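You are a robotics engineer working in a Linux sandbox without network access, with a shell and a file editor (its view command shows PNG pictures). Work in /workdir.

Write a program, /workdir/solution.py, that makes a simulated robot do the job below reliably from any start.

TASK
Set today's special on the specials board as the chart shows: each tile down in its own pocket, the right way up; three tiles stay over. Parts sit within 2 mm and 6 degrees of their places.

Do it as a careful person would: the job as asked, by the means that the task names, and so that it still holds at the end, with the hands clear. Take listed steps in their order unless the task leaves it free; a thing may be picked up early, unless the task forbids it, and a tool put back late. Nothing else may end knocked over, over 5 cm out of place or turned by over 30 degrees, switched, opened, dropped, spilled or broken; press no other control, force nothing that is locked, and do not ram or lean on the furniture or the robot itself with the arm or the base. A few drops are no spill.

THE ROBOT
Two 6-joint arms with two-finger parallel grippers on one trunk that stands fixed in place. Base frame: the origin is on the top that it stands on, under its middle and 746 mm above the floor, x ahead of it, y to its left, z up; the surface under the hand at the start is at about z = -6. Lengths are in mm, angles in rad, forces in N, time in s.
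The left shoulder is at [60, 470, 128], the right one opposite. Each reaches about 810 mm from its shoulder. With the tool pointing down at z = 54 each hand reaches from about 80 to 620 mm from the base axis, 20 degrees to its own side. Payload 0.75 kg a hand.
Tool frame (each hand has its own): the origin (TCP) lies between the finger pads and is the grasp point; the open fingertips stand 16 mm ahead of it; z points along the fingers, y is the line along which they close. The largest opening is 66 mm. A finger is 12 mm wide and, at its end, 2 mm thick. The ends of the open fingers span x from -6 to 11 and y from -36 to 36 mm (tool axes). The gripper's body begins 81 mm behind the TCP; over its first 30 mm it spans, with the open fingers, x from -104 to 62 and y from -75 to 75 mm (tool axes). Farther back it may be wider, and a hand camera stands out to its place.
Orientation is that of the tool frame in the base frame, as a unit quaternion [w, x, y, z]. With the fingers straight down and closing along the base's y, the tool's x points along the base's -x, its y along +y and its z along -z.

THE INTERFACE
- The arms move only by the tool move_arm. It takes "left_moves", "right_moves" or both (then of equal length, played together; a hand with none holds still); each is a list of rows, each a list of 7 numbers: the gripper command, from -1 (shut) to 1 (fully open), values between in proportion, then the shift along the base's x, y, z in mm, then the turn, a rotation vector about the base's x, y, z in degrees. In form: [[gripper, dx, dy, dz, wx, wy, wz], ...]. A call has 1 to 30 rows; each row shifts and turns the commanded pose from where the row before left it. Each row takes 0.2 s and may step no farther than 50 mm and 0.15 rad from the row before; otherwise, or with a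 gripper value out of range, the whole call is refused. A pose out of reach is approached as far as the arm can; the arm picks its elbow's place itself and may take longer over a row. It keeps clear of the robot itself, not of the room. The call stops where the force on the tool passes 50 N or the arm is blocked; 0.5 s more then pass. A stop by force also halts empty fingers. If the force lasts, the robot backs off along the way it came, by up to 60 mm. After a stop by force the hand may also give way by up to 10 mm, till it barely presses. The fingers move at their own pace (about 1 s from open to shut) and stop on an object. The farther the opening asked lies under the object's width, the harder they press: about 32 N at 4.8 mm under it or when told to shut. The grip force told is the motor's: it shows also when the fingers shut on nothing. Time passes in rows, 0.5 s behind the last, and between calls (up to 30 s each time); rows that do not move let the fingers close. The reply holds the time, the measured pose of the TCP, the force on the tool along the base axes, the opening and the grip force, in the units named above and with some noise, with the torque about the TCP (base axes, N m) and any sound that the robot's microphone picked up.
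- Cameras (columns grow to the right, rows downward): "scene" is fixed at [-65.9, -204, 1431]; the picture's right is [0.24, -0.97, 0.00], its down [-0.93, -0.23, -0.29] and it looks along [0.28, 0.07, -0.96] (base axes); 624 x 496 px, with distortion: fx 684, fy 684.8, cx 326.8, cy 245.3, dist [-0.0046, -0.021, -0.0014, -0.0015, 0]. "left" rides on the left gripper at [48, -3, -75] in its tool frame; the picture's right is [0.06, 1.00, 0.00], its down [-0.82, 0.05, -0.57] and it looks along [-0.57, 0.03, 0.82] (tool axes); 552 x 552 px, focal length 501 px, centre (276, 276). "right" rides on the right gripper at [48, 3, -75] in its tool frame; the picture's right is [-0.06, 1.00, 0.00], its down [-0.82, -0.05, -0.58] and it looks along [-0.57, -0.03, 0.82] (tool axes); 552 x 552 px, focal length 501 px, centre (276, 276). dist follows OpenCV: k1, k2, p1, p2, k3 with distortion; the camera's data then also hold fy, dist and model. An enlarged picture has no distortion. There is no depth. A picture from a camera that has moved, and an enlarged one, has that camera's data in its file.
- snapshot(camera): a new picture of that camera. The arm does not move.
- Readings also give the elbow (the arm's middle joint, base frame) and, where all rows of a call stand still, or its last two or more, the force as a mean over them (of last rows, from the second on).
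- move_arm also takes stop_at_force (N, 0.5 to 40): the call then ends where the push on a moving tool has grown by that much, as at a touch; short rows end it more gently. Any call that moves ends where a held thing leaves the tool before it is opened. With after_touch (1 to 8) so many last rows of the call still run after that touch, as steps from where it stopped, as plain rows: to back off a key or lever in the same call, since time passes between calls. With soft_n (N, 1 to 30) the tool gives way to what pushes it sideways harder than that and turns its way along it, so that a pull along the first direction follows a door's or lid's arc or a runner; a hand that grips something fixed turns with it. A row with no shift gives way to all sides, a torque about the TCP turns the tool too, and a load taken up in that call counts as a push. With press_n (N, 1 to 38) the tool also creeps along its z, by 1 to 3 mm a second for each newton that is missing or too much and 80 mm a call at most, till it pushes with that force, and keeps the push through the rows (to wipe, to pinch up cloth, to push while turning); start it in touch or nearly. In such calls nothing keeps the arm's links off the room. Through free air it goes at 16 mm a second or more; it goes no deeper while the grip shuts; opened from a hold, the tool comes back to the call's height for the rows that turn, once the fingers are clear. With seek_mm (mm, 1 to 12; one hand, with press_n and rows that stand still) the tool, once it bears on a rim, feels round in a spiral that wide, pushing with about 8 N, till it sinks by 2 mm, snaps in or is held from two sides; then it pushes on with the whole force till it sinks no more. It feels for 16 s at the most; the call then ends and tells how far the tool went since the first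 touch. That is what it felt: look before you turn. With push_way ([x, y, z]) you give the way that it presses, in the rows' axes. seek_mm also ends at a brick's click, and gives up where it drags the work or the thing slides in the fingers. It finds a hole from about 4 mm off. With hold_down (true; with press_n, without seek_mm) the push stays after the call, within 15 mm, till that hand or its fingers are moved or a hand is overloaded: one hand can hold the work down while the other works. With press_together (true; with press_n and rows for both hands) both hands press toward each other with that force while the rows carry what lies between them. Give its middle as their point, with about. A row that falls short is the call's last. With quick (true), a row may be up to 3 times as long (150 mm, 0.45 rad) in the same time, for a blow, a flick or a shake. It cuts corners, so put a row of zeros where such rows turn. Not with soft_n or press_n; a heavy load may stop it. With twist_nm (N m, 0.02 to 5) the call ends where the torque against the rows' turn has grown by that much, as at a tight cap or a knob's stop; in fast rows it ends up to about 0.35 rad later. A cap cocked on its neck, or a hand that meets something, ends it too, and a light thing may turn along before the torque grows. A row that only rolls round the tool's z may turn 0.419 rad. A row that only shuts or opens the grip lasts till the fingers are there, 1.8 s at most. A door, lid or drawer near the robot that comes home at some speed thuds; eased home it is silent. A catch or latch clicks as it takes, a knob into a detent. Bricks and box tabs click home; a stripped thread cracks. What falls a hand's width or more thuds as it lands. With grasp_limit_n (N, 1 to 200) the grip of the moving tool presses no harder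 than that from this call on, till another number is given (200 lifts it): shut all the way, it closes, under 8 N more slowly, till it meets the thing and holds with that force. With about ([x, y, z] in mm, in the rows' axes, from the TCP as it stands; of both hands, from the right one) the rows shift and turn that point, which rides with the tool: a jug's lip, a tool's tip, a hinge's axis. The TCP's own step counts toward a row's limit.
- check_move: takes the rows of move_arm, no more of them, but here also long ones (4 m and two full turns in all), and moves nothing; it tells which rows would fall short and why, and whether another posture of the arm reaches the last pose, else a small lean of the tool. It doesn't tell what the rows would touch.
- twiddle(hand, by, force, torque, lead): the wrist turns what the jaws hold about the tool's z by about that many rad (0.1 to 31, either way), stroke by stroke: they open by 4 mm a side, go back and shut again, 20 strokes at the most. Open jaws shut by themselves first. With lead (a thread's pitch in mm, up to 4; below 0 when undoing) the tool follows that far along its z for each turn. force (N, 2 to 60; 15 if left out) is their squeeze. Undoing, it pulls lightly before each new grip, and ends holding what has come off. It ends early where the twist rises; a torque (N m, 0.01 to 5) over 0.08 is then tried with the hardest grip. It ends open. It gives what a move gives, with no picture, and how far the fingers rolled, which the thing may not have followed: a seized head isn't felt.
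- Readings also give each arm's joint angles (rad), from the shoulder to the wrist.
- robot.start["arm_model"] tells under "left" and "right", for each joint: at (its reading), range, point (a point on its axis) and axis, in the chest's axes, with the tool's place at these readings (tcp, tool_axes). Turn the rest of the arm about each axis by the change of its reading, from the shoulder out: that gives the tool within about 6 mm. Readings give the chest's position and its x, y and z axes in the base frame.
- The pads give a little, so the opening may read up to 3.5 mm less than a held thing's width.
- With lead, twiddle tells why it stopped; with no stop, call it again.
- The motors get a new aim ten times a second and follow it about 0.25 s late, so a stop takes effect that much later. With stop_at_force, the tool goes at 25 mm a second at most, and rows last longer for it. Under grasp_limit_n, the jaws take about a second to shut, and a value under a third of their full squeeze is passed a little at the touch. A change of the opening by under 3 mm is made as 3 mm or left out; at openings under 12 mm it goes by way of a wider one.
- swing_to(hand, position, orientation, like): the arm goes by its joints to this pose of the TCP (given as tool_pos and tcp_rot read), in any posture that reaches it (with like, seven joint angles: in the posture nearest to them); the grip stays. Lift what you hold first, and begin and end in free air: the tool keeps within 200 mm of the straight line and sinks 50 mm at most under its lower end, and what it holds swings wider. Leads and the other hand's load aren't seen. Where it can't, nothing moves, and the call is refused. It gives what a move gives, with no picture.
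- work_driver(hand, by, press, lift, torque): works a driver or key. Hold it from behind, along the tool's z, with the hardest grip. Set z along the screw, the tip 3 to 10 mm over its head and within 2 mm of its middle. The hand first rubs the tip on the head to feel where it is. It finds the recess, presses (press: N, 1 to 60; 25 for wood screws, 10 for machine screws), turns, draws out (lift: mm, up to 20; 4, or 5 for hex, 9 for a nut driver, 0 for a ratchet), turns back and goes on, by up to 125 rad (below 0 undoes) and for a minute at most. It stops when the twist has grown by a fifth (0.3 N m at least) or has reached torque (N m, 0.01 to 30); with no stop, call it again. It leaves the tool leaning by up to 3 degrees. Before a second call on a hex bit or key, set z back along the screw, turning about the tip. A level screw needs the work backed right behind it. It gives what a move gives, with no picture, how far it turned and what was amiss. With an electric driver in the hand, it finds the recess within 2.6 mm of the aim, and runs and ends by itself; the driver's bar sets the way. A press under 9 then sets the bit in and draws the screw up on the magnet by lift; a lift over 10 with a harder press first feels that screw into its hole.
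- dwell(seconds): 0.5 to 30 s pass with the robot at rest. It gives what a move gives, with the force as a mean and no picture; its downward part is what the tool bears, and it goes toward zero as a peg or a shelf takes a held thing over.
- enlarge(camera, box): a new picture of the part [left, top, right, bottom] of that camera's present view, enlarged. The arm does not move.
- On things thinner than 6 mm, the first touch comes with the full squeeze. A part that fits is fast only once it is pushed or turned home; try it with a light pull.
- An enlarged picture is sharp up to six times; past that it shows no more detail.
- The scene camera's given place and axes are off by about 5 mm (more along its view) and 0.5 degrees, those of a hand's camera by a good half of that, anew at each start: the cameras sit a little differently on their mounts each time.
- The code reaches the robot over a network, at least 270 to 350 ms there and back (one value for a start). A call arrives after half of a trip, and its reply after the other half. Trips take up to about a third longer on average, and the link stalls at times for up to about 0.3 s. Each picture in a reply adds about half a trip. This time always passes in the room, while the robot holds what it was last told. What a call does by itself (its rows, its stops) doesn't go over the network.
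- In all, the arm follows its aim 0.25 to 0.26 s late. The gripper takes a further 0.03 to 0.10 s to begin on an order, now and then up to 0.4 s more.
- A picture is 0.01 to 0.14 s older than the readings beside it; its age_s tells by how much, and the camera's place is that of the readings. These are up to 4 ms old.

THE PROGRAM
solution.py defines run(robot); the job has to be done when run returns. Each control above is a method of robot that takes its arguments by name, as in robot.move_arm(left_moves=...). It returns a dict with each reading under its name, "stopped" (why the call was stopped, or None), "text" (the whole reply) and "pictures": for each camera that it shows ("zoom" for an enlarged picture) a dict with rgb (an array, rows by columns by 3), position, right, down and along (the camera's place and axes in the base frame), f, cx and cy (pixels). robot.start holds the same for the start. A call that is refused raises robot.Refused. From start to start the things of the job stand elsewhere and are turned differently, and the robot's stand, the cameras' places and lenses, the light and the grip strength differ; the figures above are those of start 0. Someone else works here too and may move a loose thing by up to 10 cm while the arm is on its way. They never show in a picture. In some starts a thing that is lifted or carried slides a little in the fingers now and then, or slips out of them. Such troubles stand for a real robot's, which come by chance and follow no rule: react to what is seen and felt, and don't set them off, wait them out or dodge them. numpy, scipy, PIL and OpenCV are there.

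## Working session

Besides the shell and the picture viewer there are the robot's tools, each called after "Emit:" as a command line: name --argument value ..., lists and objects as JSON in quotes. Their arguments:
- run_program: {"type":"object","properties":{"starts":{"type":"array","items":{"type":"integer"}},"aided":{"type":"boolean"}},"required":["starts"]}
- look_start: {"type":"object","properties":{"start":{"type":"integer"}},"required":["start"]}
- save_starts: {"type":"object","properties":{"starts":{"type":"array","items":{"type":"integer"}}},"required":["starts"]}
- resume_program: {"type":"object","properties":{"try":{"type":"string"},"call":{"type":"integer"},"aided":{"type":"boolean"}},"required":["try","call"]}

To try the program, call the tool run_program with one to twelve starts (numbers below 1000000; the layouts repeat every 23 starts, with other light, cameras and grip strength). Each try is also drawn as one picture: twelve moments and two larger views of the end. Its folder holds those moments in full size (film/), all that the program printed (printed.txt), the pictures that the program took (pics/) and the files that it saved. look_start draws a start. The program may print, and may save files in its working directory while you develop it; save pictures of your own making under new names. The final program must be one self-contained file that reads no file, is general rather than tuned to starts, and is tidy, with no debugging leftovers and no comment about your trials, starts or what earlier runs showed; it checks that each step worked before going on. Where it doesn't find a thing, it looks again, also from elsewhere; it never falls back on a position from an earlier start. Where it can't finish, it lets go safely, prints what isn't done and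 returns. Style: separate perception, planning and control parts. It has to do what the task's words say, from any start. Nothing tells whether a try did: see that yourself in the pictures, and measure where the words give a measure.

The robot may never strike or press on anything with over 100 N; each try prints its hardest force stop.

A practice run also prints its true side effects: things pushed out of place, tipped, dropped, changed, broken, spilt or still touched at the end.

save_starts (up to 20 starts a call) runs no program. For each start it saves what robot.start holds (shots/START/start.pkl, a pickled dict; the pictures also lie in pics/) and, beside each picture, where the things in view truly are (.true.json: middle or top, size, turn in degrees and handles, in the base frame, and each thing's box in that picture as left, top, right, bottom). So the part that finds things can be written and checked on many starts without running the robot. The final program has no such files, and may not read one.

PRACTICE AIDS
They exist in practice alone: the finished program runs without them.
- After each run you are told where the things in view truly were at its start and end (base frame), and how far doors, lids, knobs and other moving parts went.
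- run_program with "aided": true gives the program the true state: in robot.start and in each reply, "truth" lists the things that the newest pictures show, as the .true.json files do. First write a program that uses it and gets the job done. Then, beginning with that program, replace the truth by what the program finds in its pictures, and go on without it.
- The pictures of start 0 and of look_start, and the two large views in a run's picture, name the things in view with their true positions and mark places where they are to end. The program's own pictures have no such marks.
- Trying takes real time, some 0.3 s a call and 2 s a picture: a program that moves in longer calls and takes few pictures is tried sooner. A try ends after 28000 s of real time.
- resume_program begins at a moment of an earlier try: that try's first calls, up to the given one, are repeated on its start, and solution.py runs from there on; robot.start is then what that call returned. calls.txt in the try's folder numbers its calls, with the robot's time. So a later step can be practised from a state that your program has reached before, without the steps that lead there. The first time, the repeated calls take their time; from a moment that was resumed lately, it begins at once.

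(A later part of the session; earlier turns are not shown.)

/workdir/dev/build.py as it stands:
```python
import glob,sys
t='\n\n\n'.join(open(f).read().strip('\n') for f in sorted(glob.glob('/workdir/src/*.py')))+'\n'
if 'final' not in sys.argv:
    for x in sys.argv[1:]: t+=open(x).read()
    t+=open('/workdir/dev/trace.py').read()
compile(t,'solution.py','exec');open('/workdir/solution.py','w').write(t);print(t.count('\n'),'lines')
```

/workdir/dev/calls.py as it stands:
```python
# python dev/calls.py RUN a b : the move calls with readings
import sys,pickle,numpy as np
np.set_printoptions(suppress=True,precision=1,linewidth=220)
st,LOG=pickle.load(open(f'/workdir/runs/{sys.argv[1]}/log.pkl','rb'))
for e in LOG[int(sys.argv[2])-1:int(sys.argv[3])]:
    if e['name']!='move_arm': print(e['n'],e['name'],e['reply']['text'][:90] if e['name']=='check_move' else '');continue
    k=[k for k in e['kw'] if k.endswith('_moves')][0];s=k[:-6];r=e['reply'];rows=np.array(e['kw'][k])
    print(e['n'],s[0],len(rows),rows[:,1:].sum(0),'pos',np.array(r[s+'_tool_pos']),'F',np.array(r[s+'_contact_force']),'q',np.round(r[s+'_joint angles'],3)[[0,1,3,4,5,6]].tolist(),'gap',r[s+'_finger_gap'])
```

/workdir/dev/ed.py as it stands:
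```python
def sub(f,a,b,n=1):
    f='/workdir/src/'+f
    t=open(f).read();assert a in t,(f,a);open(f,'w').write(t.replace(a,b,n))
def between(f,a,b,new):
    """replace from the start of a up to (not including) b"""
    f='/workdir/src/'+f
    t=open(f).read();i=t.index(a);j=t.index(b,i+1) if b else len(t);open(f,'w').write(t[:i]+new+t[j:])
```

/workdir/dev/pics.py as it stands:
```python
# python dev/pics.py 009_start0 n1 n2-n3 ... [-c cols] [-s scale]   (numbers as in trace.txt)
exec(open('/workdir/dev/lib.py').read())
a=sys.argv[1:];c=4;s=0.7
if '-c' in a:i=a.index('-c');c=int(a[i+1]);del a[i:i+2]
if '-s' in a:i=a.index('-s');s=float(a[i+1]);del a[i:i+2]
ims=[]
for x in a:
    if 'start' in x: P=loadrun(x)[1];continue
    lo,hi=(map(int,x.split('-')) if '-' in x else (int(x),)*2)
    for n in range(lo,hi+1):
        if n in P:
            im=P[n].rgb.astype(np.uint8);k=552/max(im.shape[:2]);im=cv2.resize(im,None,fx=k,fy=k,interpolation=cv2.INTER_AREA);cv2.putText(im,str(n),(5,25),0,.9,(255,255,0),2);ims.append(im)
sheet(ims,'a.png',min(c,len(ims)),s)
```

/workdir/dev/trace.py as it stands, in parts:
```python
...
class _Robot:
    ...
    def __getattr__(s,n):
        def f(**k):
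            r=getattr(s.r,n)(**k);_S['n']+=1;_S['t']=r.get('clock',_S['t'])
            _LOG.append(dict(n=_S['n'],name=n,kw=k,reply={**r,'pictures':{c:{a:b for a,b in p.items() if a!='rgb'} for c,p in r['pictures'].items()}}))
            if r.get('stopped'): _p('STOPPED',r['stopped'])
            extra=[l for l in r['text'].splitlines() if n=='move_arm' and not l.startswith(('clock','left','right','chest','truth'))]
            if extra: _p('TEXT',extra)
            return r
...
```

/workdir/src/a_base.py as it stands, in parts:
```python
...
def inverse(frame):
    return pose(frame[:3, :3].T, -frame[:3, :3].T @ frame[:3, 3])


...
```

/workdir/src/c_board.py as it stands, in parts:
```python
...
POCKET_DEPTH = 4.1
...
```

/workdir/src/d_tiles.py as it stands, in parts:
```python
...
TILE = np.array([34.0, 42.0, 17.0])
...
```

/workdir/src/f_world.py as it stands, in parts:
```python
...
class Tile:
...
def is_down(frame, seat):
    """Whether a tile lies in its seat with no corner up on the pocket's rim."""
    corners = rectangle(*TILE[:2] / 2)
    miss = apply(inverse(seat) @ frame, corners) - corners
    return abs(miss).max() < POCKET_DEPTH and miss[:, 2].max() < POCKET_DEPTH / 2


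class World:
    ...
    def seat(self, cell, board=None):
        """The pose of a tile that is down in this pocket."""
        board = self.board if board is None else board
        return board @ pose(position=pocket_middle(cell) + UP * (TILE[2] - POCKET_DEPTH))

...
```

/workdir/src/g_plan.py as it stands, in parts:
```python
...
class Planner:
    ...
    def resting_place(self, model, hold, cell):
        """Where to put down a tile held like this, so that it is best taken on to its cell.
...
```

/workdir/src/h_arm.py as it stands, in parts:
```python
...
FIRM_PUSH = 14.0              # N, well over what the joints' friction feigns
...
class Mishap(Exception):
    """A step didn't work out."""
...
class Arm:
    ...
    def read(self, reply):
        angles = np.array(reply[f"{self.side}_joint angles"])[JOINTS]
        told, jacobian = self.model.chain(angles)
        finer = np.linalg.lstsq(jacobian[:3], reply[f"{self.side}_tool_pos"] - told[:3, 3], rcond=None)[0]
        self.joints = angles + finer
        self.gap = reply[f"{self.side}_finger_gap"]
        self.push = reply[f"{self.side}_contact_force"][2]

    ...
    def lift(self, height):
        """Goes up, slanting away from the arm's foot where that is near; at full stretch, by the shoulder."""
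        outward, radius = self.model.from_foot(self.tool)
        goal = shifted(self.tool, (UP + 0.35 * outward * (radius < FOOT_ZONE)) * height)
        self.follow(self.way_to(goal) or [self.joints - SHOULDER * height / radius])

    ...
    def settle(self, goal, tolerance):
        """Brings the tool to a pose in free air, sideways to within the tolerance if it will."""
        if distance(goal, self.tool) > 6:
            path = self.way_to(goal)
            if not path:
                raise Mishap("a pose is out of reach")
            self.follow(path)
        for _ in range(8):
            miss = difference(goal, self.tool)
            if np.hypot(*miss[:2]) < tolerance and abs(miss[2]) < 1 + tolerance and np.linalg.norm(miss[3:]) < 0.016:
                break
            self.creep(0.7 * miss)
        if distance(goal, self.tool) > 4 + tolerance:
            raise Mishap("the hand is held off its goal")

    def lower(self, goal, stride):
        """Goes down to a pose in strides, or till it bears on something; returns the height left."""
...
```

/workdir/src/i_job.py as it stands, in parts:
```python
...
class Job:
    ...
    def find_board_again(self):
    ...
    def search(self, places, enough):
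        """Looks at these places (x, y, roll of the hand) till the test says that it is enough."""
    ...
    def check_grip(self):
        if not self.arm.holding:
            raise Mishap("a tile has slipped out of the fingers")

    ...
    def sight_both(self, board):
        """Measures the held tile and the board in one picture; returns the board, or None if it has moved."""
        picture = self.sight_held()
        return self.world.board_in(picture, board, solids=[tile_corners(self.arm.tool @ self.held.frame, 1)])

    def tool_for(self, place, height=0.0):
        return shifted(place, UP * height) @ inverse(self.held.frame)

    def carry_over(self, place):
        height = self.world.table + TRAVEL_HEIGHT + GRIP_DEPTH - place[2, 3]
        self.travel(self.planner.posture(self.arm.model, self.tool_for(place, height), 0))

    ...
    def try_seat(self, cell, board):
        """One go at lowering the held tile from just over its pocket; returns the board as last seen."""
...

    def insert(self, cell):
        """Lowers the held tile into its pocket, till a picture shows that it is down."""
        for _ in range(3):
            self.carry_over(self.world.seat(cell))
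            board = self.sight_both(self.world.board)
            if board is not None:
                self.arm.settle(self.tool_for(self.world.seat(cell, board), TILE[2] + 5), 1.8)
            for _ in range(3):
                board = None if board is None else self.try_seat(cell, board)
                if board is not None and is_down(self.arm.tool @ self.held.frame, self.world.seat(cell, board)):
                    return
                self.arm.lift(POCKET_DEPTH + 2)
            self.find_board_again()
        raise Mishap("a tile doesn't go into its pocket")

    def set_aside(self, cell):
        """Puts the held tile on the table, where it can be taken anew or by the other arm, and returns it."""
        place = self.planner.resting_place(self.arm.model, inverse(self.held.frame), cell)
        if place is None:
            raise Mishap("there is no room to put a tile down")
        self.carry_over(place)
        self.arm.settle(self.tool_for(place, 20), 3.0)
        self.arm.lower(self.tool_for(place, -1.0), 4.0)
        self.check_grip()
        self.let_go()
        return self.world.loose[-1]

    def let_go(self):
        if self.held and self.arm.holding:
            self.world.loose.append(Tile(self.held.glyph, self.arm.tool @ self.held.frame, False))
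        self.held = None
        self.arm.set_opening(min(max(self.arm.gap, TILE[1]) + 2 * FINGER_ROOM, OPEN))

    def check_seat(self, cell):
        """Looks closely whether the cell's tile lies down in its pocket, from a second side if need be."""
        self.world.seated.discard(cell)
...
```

```bash
cd /workdir; awk '$1>=585 && $1<=660' runs/019_start6909/trace.txt | cut -c1-230
```

```text
 585  891.8     TEXT ['stops so far: 4, the hardest at 50 N']
 585  891.8    settle [1] [ 0.1 -0.1 -0.2  0.3  0.3  0.1]
 586  892.8     TEXT ['stops so far: 4, the hardest at 50 N']
 587  893.8     TEXT ['stops so far: 4, the hardest at 50 N']
 588  894.8     TEXT ['stops so far: 4, the hardest at 50 N']
 588  894.8    lower [3] [-0.3  1.1 -1.1  0.3  0.5  0.4]
 589  896.4     TEXT ['stops so far: 4, the hardest at 50 N']
 589  896.4    set_opening [1] 30.0 gap 41.0
 590  897.7    TEXT ['stops so far: 4, the hardest at 50 N']
 591  897.7   sight_held [1] [2.7 0.2 4.1] [-1.3 -0.5  0.3] gap 41.0
 591  897.7   insert (1,1)
 592  901.0    TEXT ['stops so far: 4, the hardest at 50 N']
 593  901.0     sight_held [1] [3.  0.2 3.7] [-0.9 -0.6  0.4] gap 41.0
 593  901.0     fit_board -> Fit([396.1 -16.8  20.3] h-88.6 t0.1 s0.96 n70)
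 593  901.0    sight_both [1] tile-seat [-1.  -0.  44.  -0.3  0.6 -0.6] seat-known [ 0.3 -0.4  0.1 -0.1 -0.  -0. ]
 594  902.8     TEXT ['stops so far: 4, the hardest at 50 N']
 594  902.8    settle [1] [1.1 0.3 1.5 0.  0.  0.2]
 595  903.9     TEXT ['stops so far: 4, the hardest at 50 N']
 595  903.9    settle [1] [ 0.8  1.2 -0.7 -0.  -0.   0.2]
 596  903.9     sight_held [1] [3.  0.2 3.7] [-0.8 -0.7  0.5] gap 41.0
 596  903.9     fit_board -> Fit([396.  -16.6  20.4] h-88.6 t0.1 s0.89 n32)
 596  903.9    sight_both [1] tile-seat [ 0.9  1.3  5.8 -0.2  0.1  0.1] seat-known [ 0.2 -0.3  0.3 -0.1  0.  -0. ]
 597  905.7     TEXT ['stops so far: 4, the hardest at 50 N']
 598  906.8     TEXT ['stops so far: 4, the hardest at 50 N']
 599  907.8     TEXT ['stops so far: 4, the hardest at 50 N']
 599  907.8    settle [3] [-0.3  0.3 -1.6  0.2  0.2  0.2]
 600  908.8     TEXT ['stops so far: 4, the hardest at 50 N']
 601  909.8     TEXT ['stops so far: 4, the hardest at 50 N']
 602  910.8     TEXT ['stops so far: 4, the hardest at 50 N']
 602  910.8    lower [3] [ 0.2 -0.8  0.3  0.3  0.3  0.2]
 603  910.8     sight_held [1] [3.  0.2 3.8] [-0.8 -1.1  0.4] gap 41.0
 603  910.8     fit_board -> Fit([396.1 -16.6  20.3] h-88.6 t0.0 s0.84 n26)
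 603  910.8    sight_both [1] tile-seat [ 0.3 -0.4 -0.3 -0.1  0.2  0.3] seat-known [ 0.3 -0.2  0.3 -0.   0.  -0. ]
 603  910.8   let_go
 604  914.0     TEXT ['stops so far: 4, the hardest at 50 N']
 604  914.0    set_opening [1] 54.0 gap 54.0
 604  914.0   check_seat (1,1)
 604  914.0    look [374.42  43.14  32.94] 150.0 (left,left,right) R
 605  915.2     TEXT ['stops so far: 4, the hardest at 50 N']
 606  916.2     TEXT ['stops so far: 4, the hardest at 50 N']
 607  916.2    look -> P
 607  916.2    note -> (<N! [374.7  42.7  33. ] h-88.3 t0.9>)
 607  916.2    fit_board -> Fit([395.8 -16.5  20.3] h-88.6 t0.1 s0.92 n122)
 607  916.2    is_seated [0] True N [ 0.3 -0.2 -0.2 -0.8  0.1  0.2]
 607  916.2   check_seat -> True
 607  916.2  move_tile <O! [254.3 320.7  27. ] h-27.0 t0.5> (1,0)
 607  916.2   take <O! [254.3 320.7  27. ] h-27.0 t0.5> (1,0)
 607  916.2    plan_grasp -> G(left [257.6 319.1  33.2] h-27.0 t0.5 w42c0.00)
 607  916.2    look [254.32 320.75  26.99] 170.0 (left) R
 608  920.4     TEXT ['stops so far: 4, the hardest at 50 N']
 609  920.4    look -> P
 609  920.4     note -> (<O! [253.3 321.4  26.5] h-27.3 t1.2>)
 609  920.4    sight_tile -> <O! [253.3 321.4  26.5] h-27.3 t1.2>
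 609  920.4    plan_grasp -> G(left [256.5 319.8  32.8] h-27.3 t1.2 w42c0.00)
 610  922.4    TEXT ['stops so far: 4, the hardest at 50 N']
 611  923.4     TEXT ['stops so far: 4, the hardest at 50 N']
 611  923.4    settle [1] [ 1.3  0.   1.2 -0.2 -0.3 -0. ]
 612  923.4     note -> (<O! [253.4 321.6  26.6] h-27.3 t1.0>)
 612  923.4    sight_tile -> <O! [253.4 321.6  26.6] h-27.3 t1.0>
 613  925.2     TEXT ['stops so far: 4, the hardest at 50 N']
 613  925.2    settle [1] [-0.7 -0.8 -0.1  0.2  0.1  0.1]
 614  926.3     TEXT ['stops so far: 4, the hardest at 50 N']
 615  927.3     TEXT ['stops so far: 4, the hardest at 50 N']
 616  928.3     TEXT ['stops so far: 4, the hardest at 50 N']
 616  928.3    lower [3] [-0.9  0.6 -1.5  0.6  0.6  0.3]
 617  929.9     TEXT ['stops so far: 4, the hardest at 50 N']
 617  929.9    set_opening [1] 30.0 gap 40.9
 618  931.1    TEXT ['stops so far: 4, the hardest at 50 N']
 619  931.1   sight_held [1] [1.9 0.3 4. ] [ 0.1 -1.2  0.2] gap 40.9
 619  931.1   insert (1,0)
 619  931.1    INJECT board 70 5.4056051686825
 620  937.0    TEXT ['stops so far: 4, the hardest at 50 N']
 620  937.0    INJECT drop 16 16 True [422.1  25.4  83.2] h-90.0 t1.1
 620  937.0    MISHAP made-up slip
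 620  937.0  recover (1,0) 1
 621  938.5   TEXT ['stops so far: 4, the hardest at 50 N']
 621  938.5   let_go
 622  940.3     TEXT ['stops so far: 4, the hardest at 50 N']
 622  940.3    set_opening [1] 54.0 gap 53.9
 622  940.3   look [422.2   25.05  17.04] 320.0
 623  942.5    TEXT ['stops so far: 4, the hardest at 50 N']
 624  942.5   look -> P
 624  942.5   note -> (<B [436.6 -35.5  32.9] h-87.9 t0.0>,<8 [312.   -2.9  23.8] h-89.0 t0.0>,<O [420.8  30.4  32.9] h-88.7 t0.0>,<R [437.2  82.3  23.8] h-88.7 t0.0>,<N [372.7  43.   32.9] h-88.4 t0.0>)
 624  942.5  move_tile <O [420.8  30.4  32.9] h-88.7 t0.0> (1,0)
 624  942.5   take <O [420.8  30.4  32.9] h-88.7 t0.0> (1,0)
 624  942.5    plan_grasp -> G(left [420.7  34.1  39.1] h91.3 t0.0 w42c0.46)
 624  942.5    look [420.81  30.4   32.94] 170.0 (left) R
 625  948.8     TEXT ['stops so far: 4, the hardest at 50 N']
 626  948.8    look -> P
 626  948.8     note -> (<U! [436.    4.3  33.4] h-88.6 t0.2>,<O! [415.2  37.1  51.1] h-88.4 t4.2>,<R! [433.9  83.7  34.4] h-88.1 t1.6>)
 626  948.8    sight_tile -> <O! [415.2  37.1  51.1] h-88.4 t4.2>
 626  948.8    plan_grasp -> G(left [414.7  40.7  57.4] h91.6 t4.2 w42c0.01)
 627  951.2    TEXT ['stops so far: 4, the hardest at 50 N']
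 628  952.3     TEXT ['stops so far: 4, the hardest at 50 N']
 628  952.3    settle [1] [ 0.1  1.8  0.1  0.3 -0.1  0. ]
 629  952.3     note -> (<O! [415.4  36.7  49.8] h-88.2 t1.2>,<R! [433.9  83.9  33.2] h-88.8 t0.3>)
 629  952.3    sight_tile -> <O! [415.4  36.7  49.8] h-88.2 t1.2>
 630  954.2     TEXT ['stops so far: 4, the hardest at 50 N']
 631  955.3     TEXT ['stops so far: 4, the hardest at 50 N']
 632  956.3     TEXT ['stops so far: 4, the hardest at 50 N']
 632  956.3    settle [3] [-1.1 -0.3 -1.9  0.   0.5  0.1]
 633  957.4     TEXT ['stops so far: 4, the hardest at 50 N']
 634  958.4     TEXT ['stops so far: 4, the hardest at 50 N']
 634  958.4    lower [2] [-0.8  0.3 -2.   0.3  0.4  0.1]
 635  960.0     TEXT ['stops so far: 4, the hardest at 50 N']
 635  960.0    set_opening [1] 30.0 gap 41.0
 636  961.1    TEXT ['stops so far: 4, the hardest at 50 N']
 637  961.1   sight_held [1] [4.1 0.6 4.4] [ 2.1 -0.3  0.8] gap 41.0
 637  961.1   insert (1,0)
 638  962.9    TEXT ['stops so far: 4, the hardest at 50 N']
 639  962.9     sight_held [1] [4.2 0.6 4.3] [ 1.6 -0.2  0.3] gap 41.0
 639  962.9     fit_board -> Fit([440.5 -70.4  20. ] h-90.3 t0.0 s0.00 n0)
 639  962.9    sight_both [1] tile-seat [ 0.3  0.7 42.  -0.   0.3  0.5] seat-known [0. 0. 0. 0. 0. 0.]
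 640  964.7     TEXT ['stops so far: 4, the hardest at 50 N']
 640  964.7    settle [1] [ 0.2 -0.   1.5  0.2  0.4 -0. ]
 641  965.7     TEXT ['stops so far: 4, the hardest at 50 N']
 642  967.0     TEXT ['stops so far: 4, the hardest at 50 N']
 643  968.0     TEXT ['stops so far: 4, the hardest at 50 N']
 644  969.0     TEXT ['stops so far: 4, the hardest at 50 N']
 645  970.0     TEXT ['stops so far: 4, the hardest at 50 N']
 646  971.0     TEXT ['stops so far: 4, the hardest at 50 N']
 647  972.0     TEXT ['stops so far: 4, the hardest at 50 N']
 648  973.1     TEXT ['stops so far: 4, the hardest at 50 N']
 649  974.1     TEXT ['stops so far: 4, the hardest at 50 N']
 649  974.1    settle [9] [ 1.9 -2.   3.6 -0.6 -0.5 -0.1]
 650  974.1     sight_held [1] [ 4.7  0.7 -1.1] [ 1.2 -1.8  0.5] gap 41.0
 650  974.1     fit_board -> Fit([440.5 -70.4  20. ] h-90.3 t0.0 s0.00 n0)
 650  974.1    sight_both [1] tile-seat [ 2.1 -2.6 16.5  0.9 -0.1 -0.3] seat-known [0. 0. 0. 0. 0. 0.]
 651  975.9     TEXT ['stops so far: 4, the hardest at 50 N']
 652  976.9     TEXT ['stops so far: 4, the hardest at 50 N']
 653  977.9     TEXT ['stops so far: 4, the hardest at 50 N']
 654  979.2     STOPPED stopped in row 1 (left hand): the force on the tool passed its limit at 50 N (the readings are from after the stop); the commanded pose is now the measured one
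 654  979.2     TEXT ['stops so far: 5, the hardest at 50 N', 'stopped in row 1 (left hand): the force on the tool passed its limit at 50 N (the readings are from after the stop); the commanded pose is now the measured one']
 654  979.2     MISHAP stopped in row 1 (left hand): the force on the tool passed its limit at 50 N (the readings are from after the stop); the commanded pose is now the measured one
 654  979.2  recover (1,0) 1
 655  980.6   TEXT ['stops so far: 5, the hardest at 50 N']
 655  980.6   set_aside (1,0)
 655  980.6    resting_place -> None
 655  980.6    MISHAP there is no room to put a tile down
 655  980.6  recover (1,0) 1
 656  982.1   TEXT ['stops so far: 5, the hardest at 50 N']
 656  982.1   set_aside (1,0)
 656  982.1    resting_place -> None
 656  982.1    MISHAP there is no room to put a tile down
 656  982.1  recover (1,0) 1
 657  983.6   TEXT ['stops so far: 5, the hardest at 50 N']
 657  983.6   set_aside (1,0)
 657  983.6    resting_place -> None
 657  983.6    MISHAP there is no room to put a tile down
 657  983.6  recover (1,0) 1
 658  985.0   TEXT ['stops so far: 5, the hardest at 50 N']
 658  985.0   set_aside (1,0)
 658  985.0    resting_place -> None
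 658  985.0    MISHAP there is no room to put a tile down
 658  985.0  recover (1,0) 1
 659  986.5   TEXT ['stops so far: 5, the hardest at 50 N']
 659  986.5   set_aside (1,0)
 659  986.5    resting_place -> None
 659  986.5    MISHAP there is no room to put a tile down
 659  986.5  recover (1,0) 1
 660  988.0   TEXT ['stops so far: 5, the hardest at 50 N']
 660  988.0   set_aside (1,0)
 660  988.0    resting_place -> None
 660  988.0    MISHAP there is no room to put a tile down
 660  988.0  recover (1,0) 1
```

```bash
cd /workdir && python dev/pics.py 019_start6909 612-655 -c 4 -s 0.65; python dev/calls.py 019_start6909 640 656
```

```text
640 l 1 [ -5.6  -2.4 -23.9   0.6   0.2  -0.9] pos [422.   36.8  59.6] F [ 0.7 -1.1  3. ] q [0.855, 0.897, 0.705, 0.052, 1.574, 2.416] gap 41.0
641 l 1 [ 1.1 -1.4 -2.3 -1.3 -1.3  0.1] pos [422.7  35.7  53.1] F [  9.3 -10.9   7.2] q [0.857, 0.876, 0.768, 0.051, 1.508, 2.416] gap 41.0
642 l 1 [ -1.5   1.8 -21.    1.7   1.4  -0. ] pos [423.1  34.9  52.4] F [-7.7  8.8 13.6] q [0.859, 0.876, 0.768, 0.047, 1.503, 2.416] gap 41.0
643 l 1 [ 3.1  4.6 -6.4  0.6  0.6  0.6] pos [423.7  34.3  52.4] F [ 2.6 -4.2 20.2] q [0.859, 0.88, 0.764, 0.049, 1.501, 2.414] gap 41.0
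644 l 1 [-1.3  1.7 -6.4  0.7  0.7  0.1] pos [423.9  34.2  52.3] F [-8.2  9.1 19.6] q [0.859, 0.885, 0.752, 0.049, 1.511, 2.414] gap 41.0
645 l 1 [-1.4  1.8 -6.4  0.6  0.6  0.1] pos [423.9  34.3  52.2] F [-9.6 10.6 21.5] q [0.857, 0.887, 0.75, 0.052, 1.513, 2.414] gap 41.0
646 l 1 [-1.4  1.7 -6.3  0.6  0.4  0.1] pos [423.8  34.1  50.9] F [ 3.7 -4.6 28.8] q [0.857, 0.887, 0.756, 0.052, 1.508, 2.414] gap 41.3
647 l 1 [-1.3  1.9 -5.4  0.7  0.5  0.1] pos [423.9  34.4  49.6] F [-5.7  6.  26.9] q [0.857, 0.888, 0.756, 0.052, 1.506, 2.414] gap 41.3
648 l 1 [-1.4  1.7 -4.5  0.6  0.4  0.1] pos [423.9  34.7  47. ] F [-9.2  9.6 26.6] q [0.857, 0.892, 0.757, 0.051, 1.506, 2.414] gap 41.0
649 l 1 [-1.4  1.5 -2.7  0.5  0.3  0.1] pos [423.8  34.9  46.8] F [  9.2 -12.2  36. ] q [0.857, 0.892, 0.759, 0.051, 1.506, 2.414] gap 41.0
650 snapshot 
651 l 1 [-0.9  1.1  3.4 -1.9 -0.9  0.4] pos [423.6  35.4  46.4] F [ 12.3 -14.6  33.8] q [0.855, 0.855, 0.829, 0.054, 1.442, 2.416] gap 41.0
652 l 1 [ -2.3   2.5 -21.    1.4   1.6  -0. ] pos [423.6  35.5  46.4] F [-6.2  8.1 39.3] q [0.853, 0.855, 0.831, 0.058, 1.44, 2.416] gap 41.0
653 l 1 [-1.3  1.2 -6.8  0.4  0.6 -0.1] pos [423.7  35.5  46.4] F [-4.   1.8 46.1] q [0.852, 0.855, 0.831, 0.063, 1.44, 2.416] gap 40.9
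654 l 1 [-1.3  1.2 -6.8  0.5  0.4 -0.2] pos [423.8  34.9  47. ] F [-1.5  1.7  2.7] q [0.852, 0.857, 0.826, 0.063, 1.443, 2.416] gap 40.9
655 l 3 [0. 0. 0. 0. 0. 0.] pos [423.8  34.9  47. ] F [-2.   1.9  2.2] q [0.852, 0.857, 0.826, 0.063, 1.443, 2.416] gap 40.9
656 l 3 [0. 0. 0. 0. 0. 0.] pos [423.8  34.9  47. ] F [-1.3  1.6  2.7] q [0.852, 0.855, 0.826, 0.063, 1.443, 2.416] gap 40.9
```

```bash
cd /workdir && cat > /tmp/a.py <<'E'
import glob,re
from collections import Counter
N=[]
for f in glob.glob('/workdir/runs/01[78]_start*/trace.txt'):
    L=open(f).read().splitlines();on=0
    for l in L:
        w=l.split()
        if len(w)>2 and w[2]=='insert': on=1
        elif on and 'fit_board' in l:
            s,n=re.search(r's([\d.]+) n(\d+)',l).groups();N.append((int(n),float(s),f.split('/')[-2],w[0]));on=0
N.sort();print(len(N),N[:25])
E
python /tmp/a.py; ls runs | cut -c1-3 | uniq -c | tail -8; du -sh runs; df -h . | tail -1
```

```text
236 [(0, 0.0, '017_start2308', '563'), (0, 0.0, '018_start4612', '418'), (10, 0.91, '017_start2315', '619'), (11, 1.0, '018_start4613', '404'), (12, 0.67, '018_start4619', '410'), (12, 0.86, '018_start4612', '382'), (13, 1.0, '018_start4613', '591'), (14, 1.0, '018_start4614', '402'), (15, 0.94, '018_start4620', '309'), (15, 1.0, '018_start4611', '443'), (15, 1.0, '018_start4617', '423'), (16, 0.94, '017_start2318', '567'), (16, 0.94, '018_start4619', '602'), (17, 0.94, '018_start4613', '537'), (17, 0.94, '018_start4617', '367'), (18, 0.86, '017_start2308', '623'), (19, 0.9, '017_start2315', '122'), (20, 0.95, '018_start4611', '329'), (20, 1.0, '017_start2318', '62'), (21, 0.81, '018_start4622', '616'), (21, 1.0, '018_start4612', '719'), (21, 1.0, '018_start4616', '306'), (22, 0.96, '018_start4614', '510'), (22, 1.0, '018_start2310',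 '197'), (22, 1.0, '018_start4617', '332')]
      8 012
      6 013
      6 014
      1 015
      1 016
      5 017
     12 018
      6 019
3.6G	runs
/dev/vda        252G  5.0G   77G   7% /
```

```bash
cd /workdir && cat > /tmp/e.py <<'E'
exec(open('/workdir/dev/ed.py').read())
sub('h_arm.py','''            if np.hypot(*miss[:2]) < tolerance and abs(miss[2]) < 1 + tolerance and np.linalg.norm(miss[3:]) < 0.016:
                break
''','''            there = np.hypot(*miss[:2]) < tolerance and abs(miss[2]) < 1 + tolerance
            if there and np.linalg.norm(miss[3:]) < 0.016 or self.push > FIRM_PUSH:
                break
''')
between('i_job.py','    def insert(self, cell):','    def let_go(self):','''    def insert(self, cell):
        """Lowers the held tile into its pocket, till a picture shows that it is down."""
        for found_anew in (False, True, True, True):
            if found_anew:
                self.find_board_again()
            self.carry_over(self.world.seat(cell))
            board = self.sight_both(self.world.board)
            if board is None or board is self.world.board and not found_anew:
                continue
            self.arm.settle(self.tool_for(self.world.seat(cell, board), TILE[2] + 5), 1.8)
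            for _ in range(3):
                board = self.try_seat(cell, board)
                if board is None:
                    break
                if is_down(self.arm.tool @ self.held.frame, self.world.seat(cell, board)):
                    return
                self.arm.lift(POCKET_DEPTH + 2)
        raise Mishap("a tile doesn't go into its pocket")

    def set_aside(self, cell):
        """Puts the held tile on the table, where it can be taken anew or by the other arm, and returns it."""
        place = self.planner.resting_place(self.arm.model, inverse(self.held.frame), cell)
        if place is None:
            raise Mishap("there is no room to put a tile down")
        self.carry_over(place)
        self.arm.settle(self.tool_for(place, TILE[1] + 4), 3.0)
        height = self.arm.lower(self.tool_for(place, -1.0), 6.0)
        self.check_grip()
        if height > TILE[2] / 2:
            self.world.loose.append(Tile(None, place, False))
            raise Mishap("something lies where a tile was to be put down")
        self.let_go()
        return self.world.loose[-1]

''')
E
python /tmp/e.py && sed -i "s/if not l.startswith(('clock','left','right','chest','truth'))\]/XX/; s/not l.startswith(('clock','left','right','chest','truth'))/not l.startswith(('clock','left','right','chest','truth','stops so far'))/" dev/trace.py && python dev/build.py && python -c "
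import numpy as np
r=np.random.default_rng(1);print([int(23*r.integers(500,40000)+k) for k in range(23)])"
```

```text
1829 lines
[441370, 476469, 697569, 874992, 43152, 142467, 759144, 873340, 237920, 294800, 801008, 396094, 259682, 763475, 244987, 383264, 596429, 510801, 89396, 36543, 797890, 696070, 772730]
```

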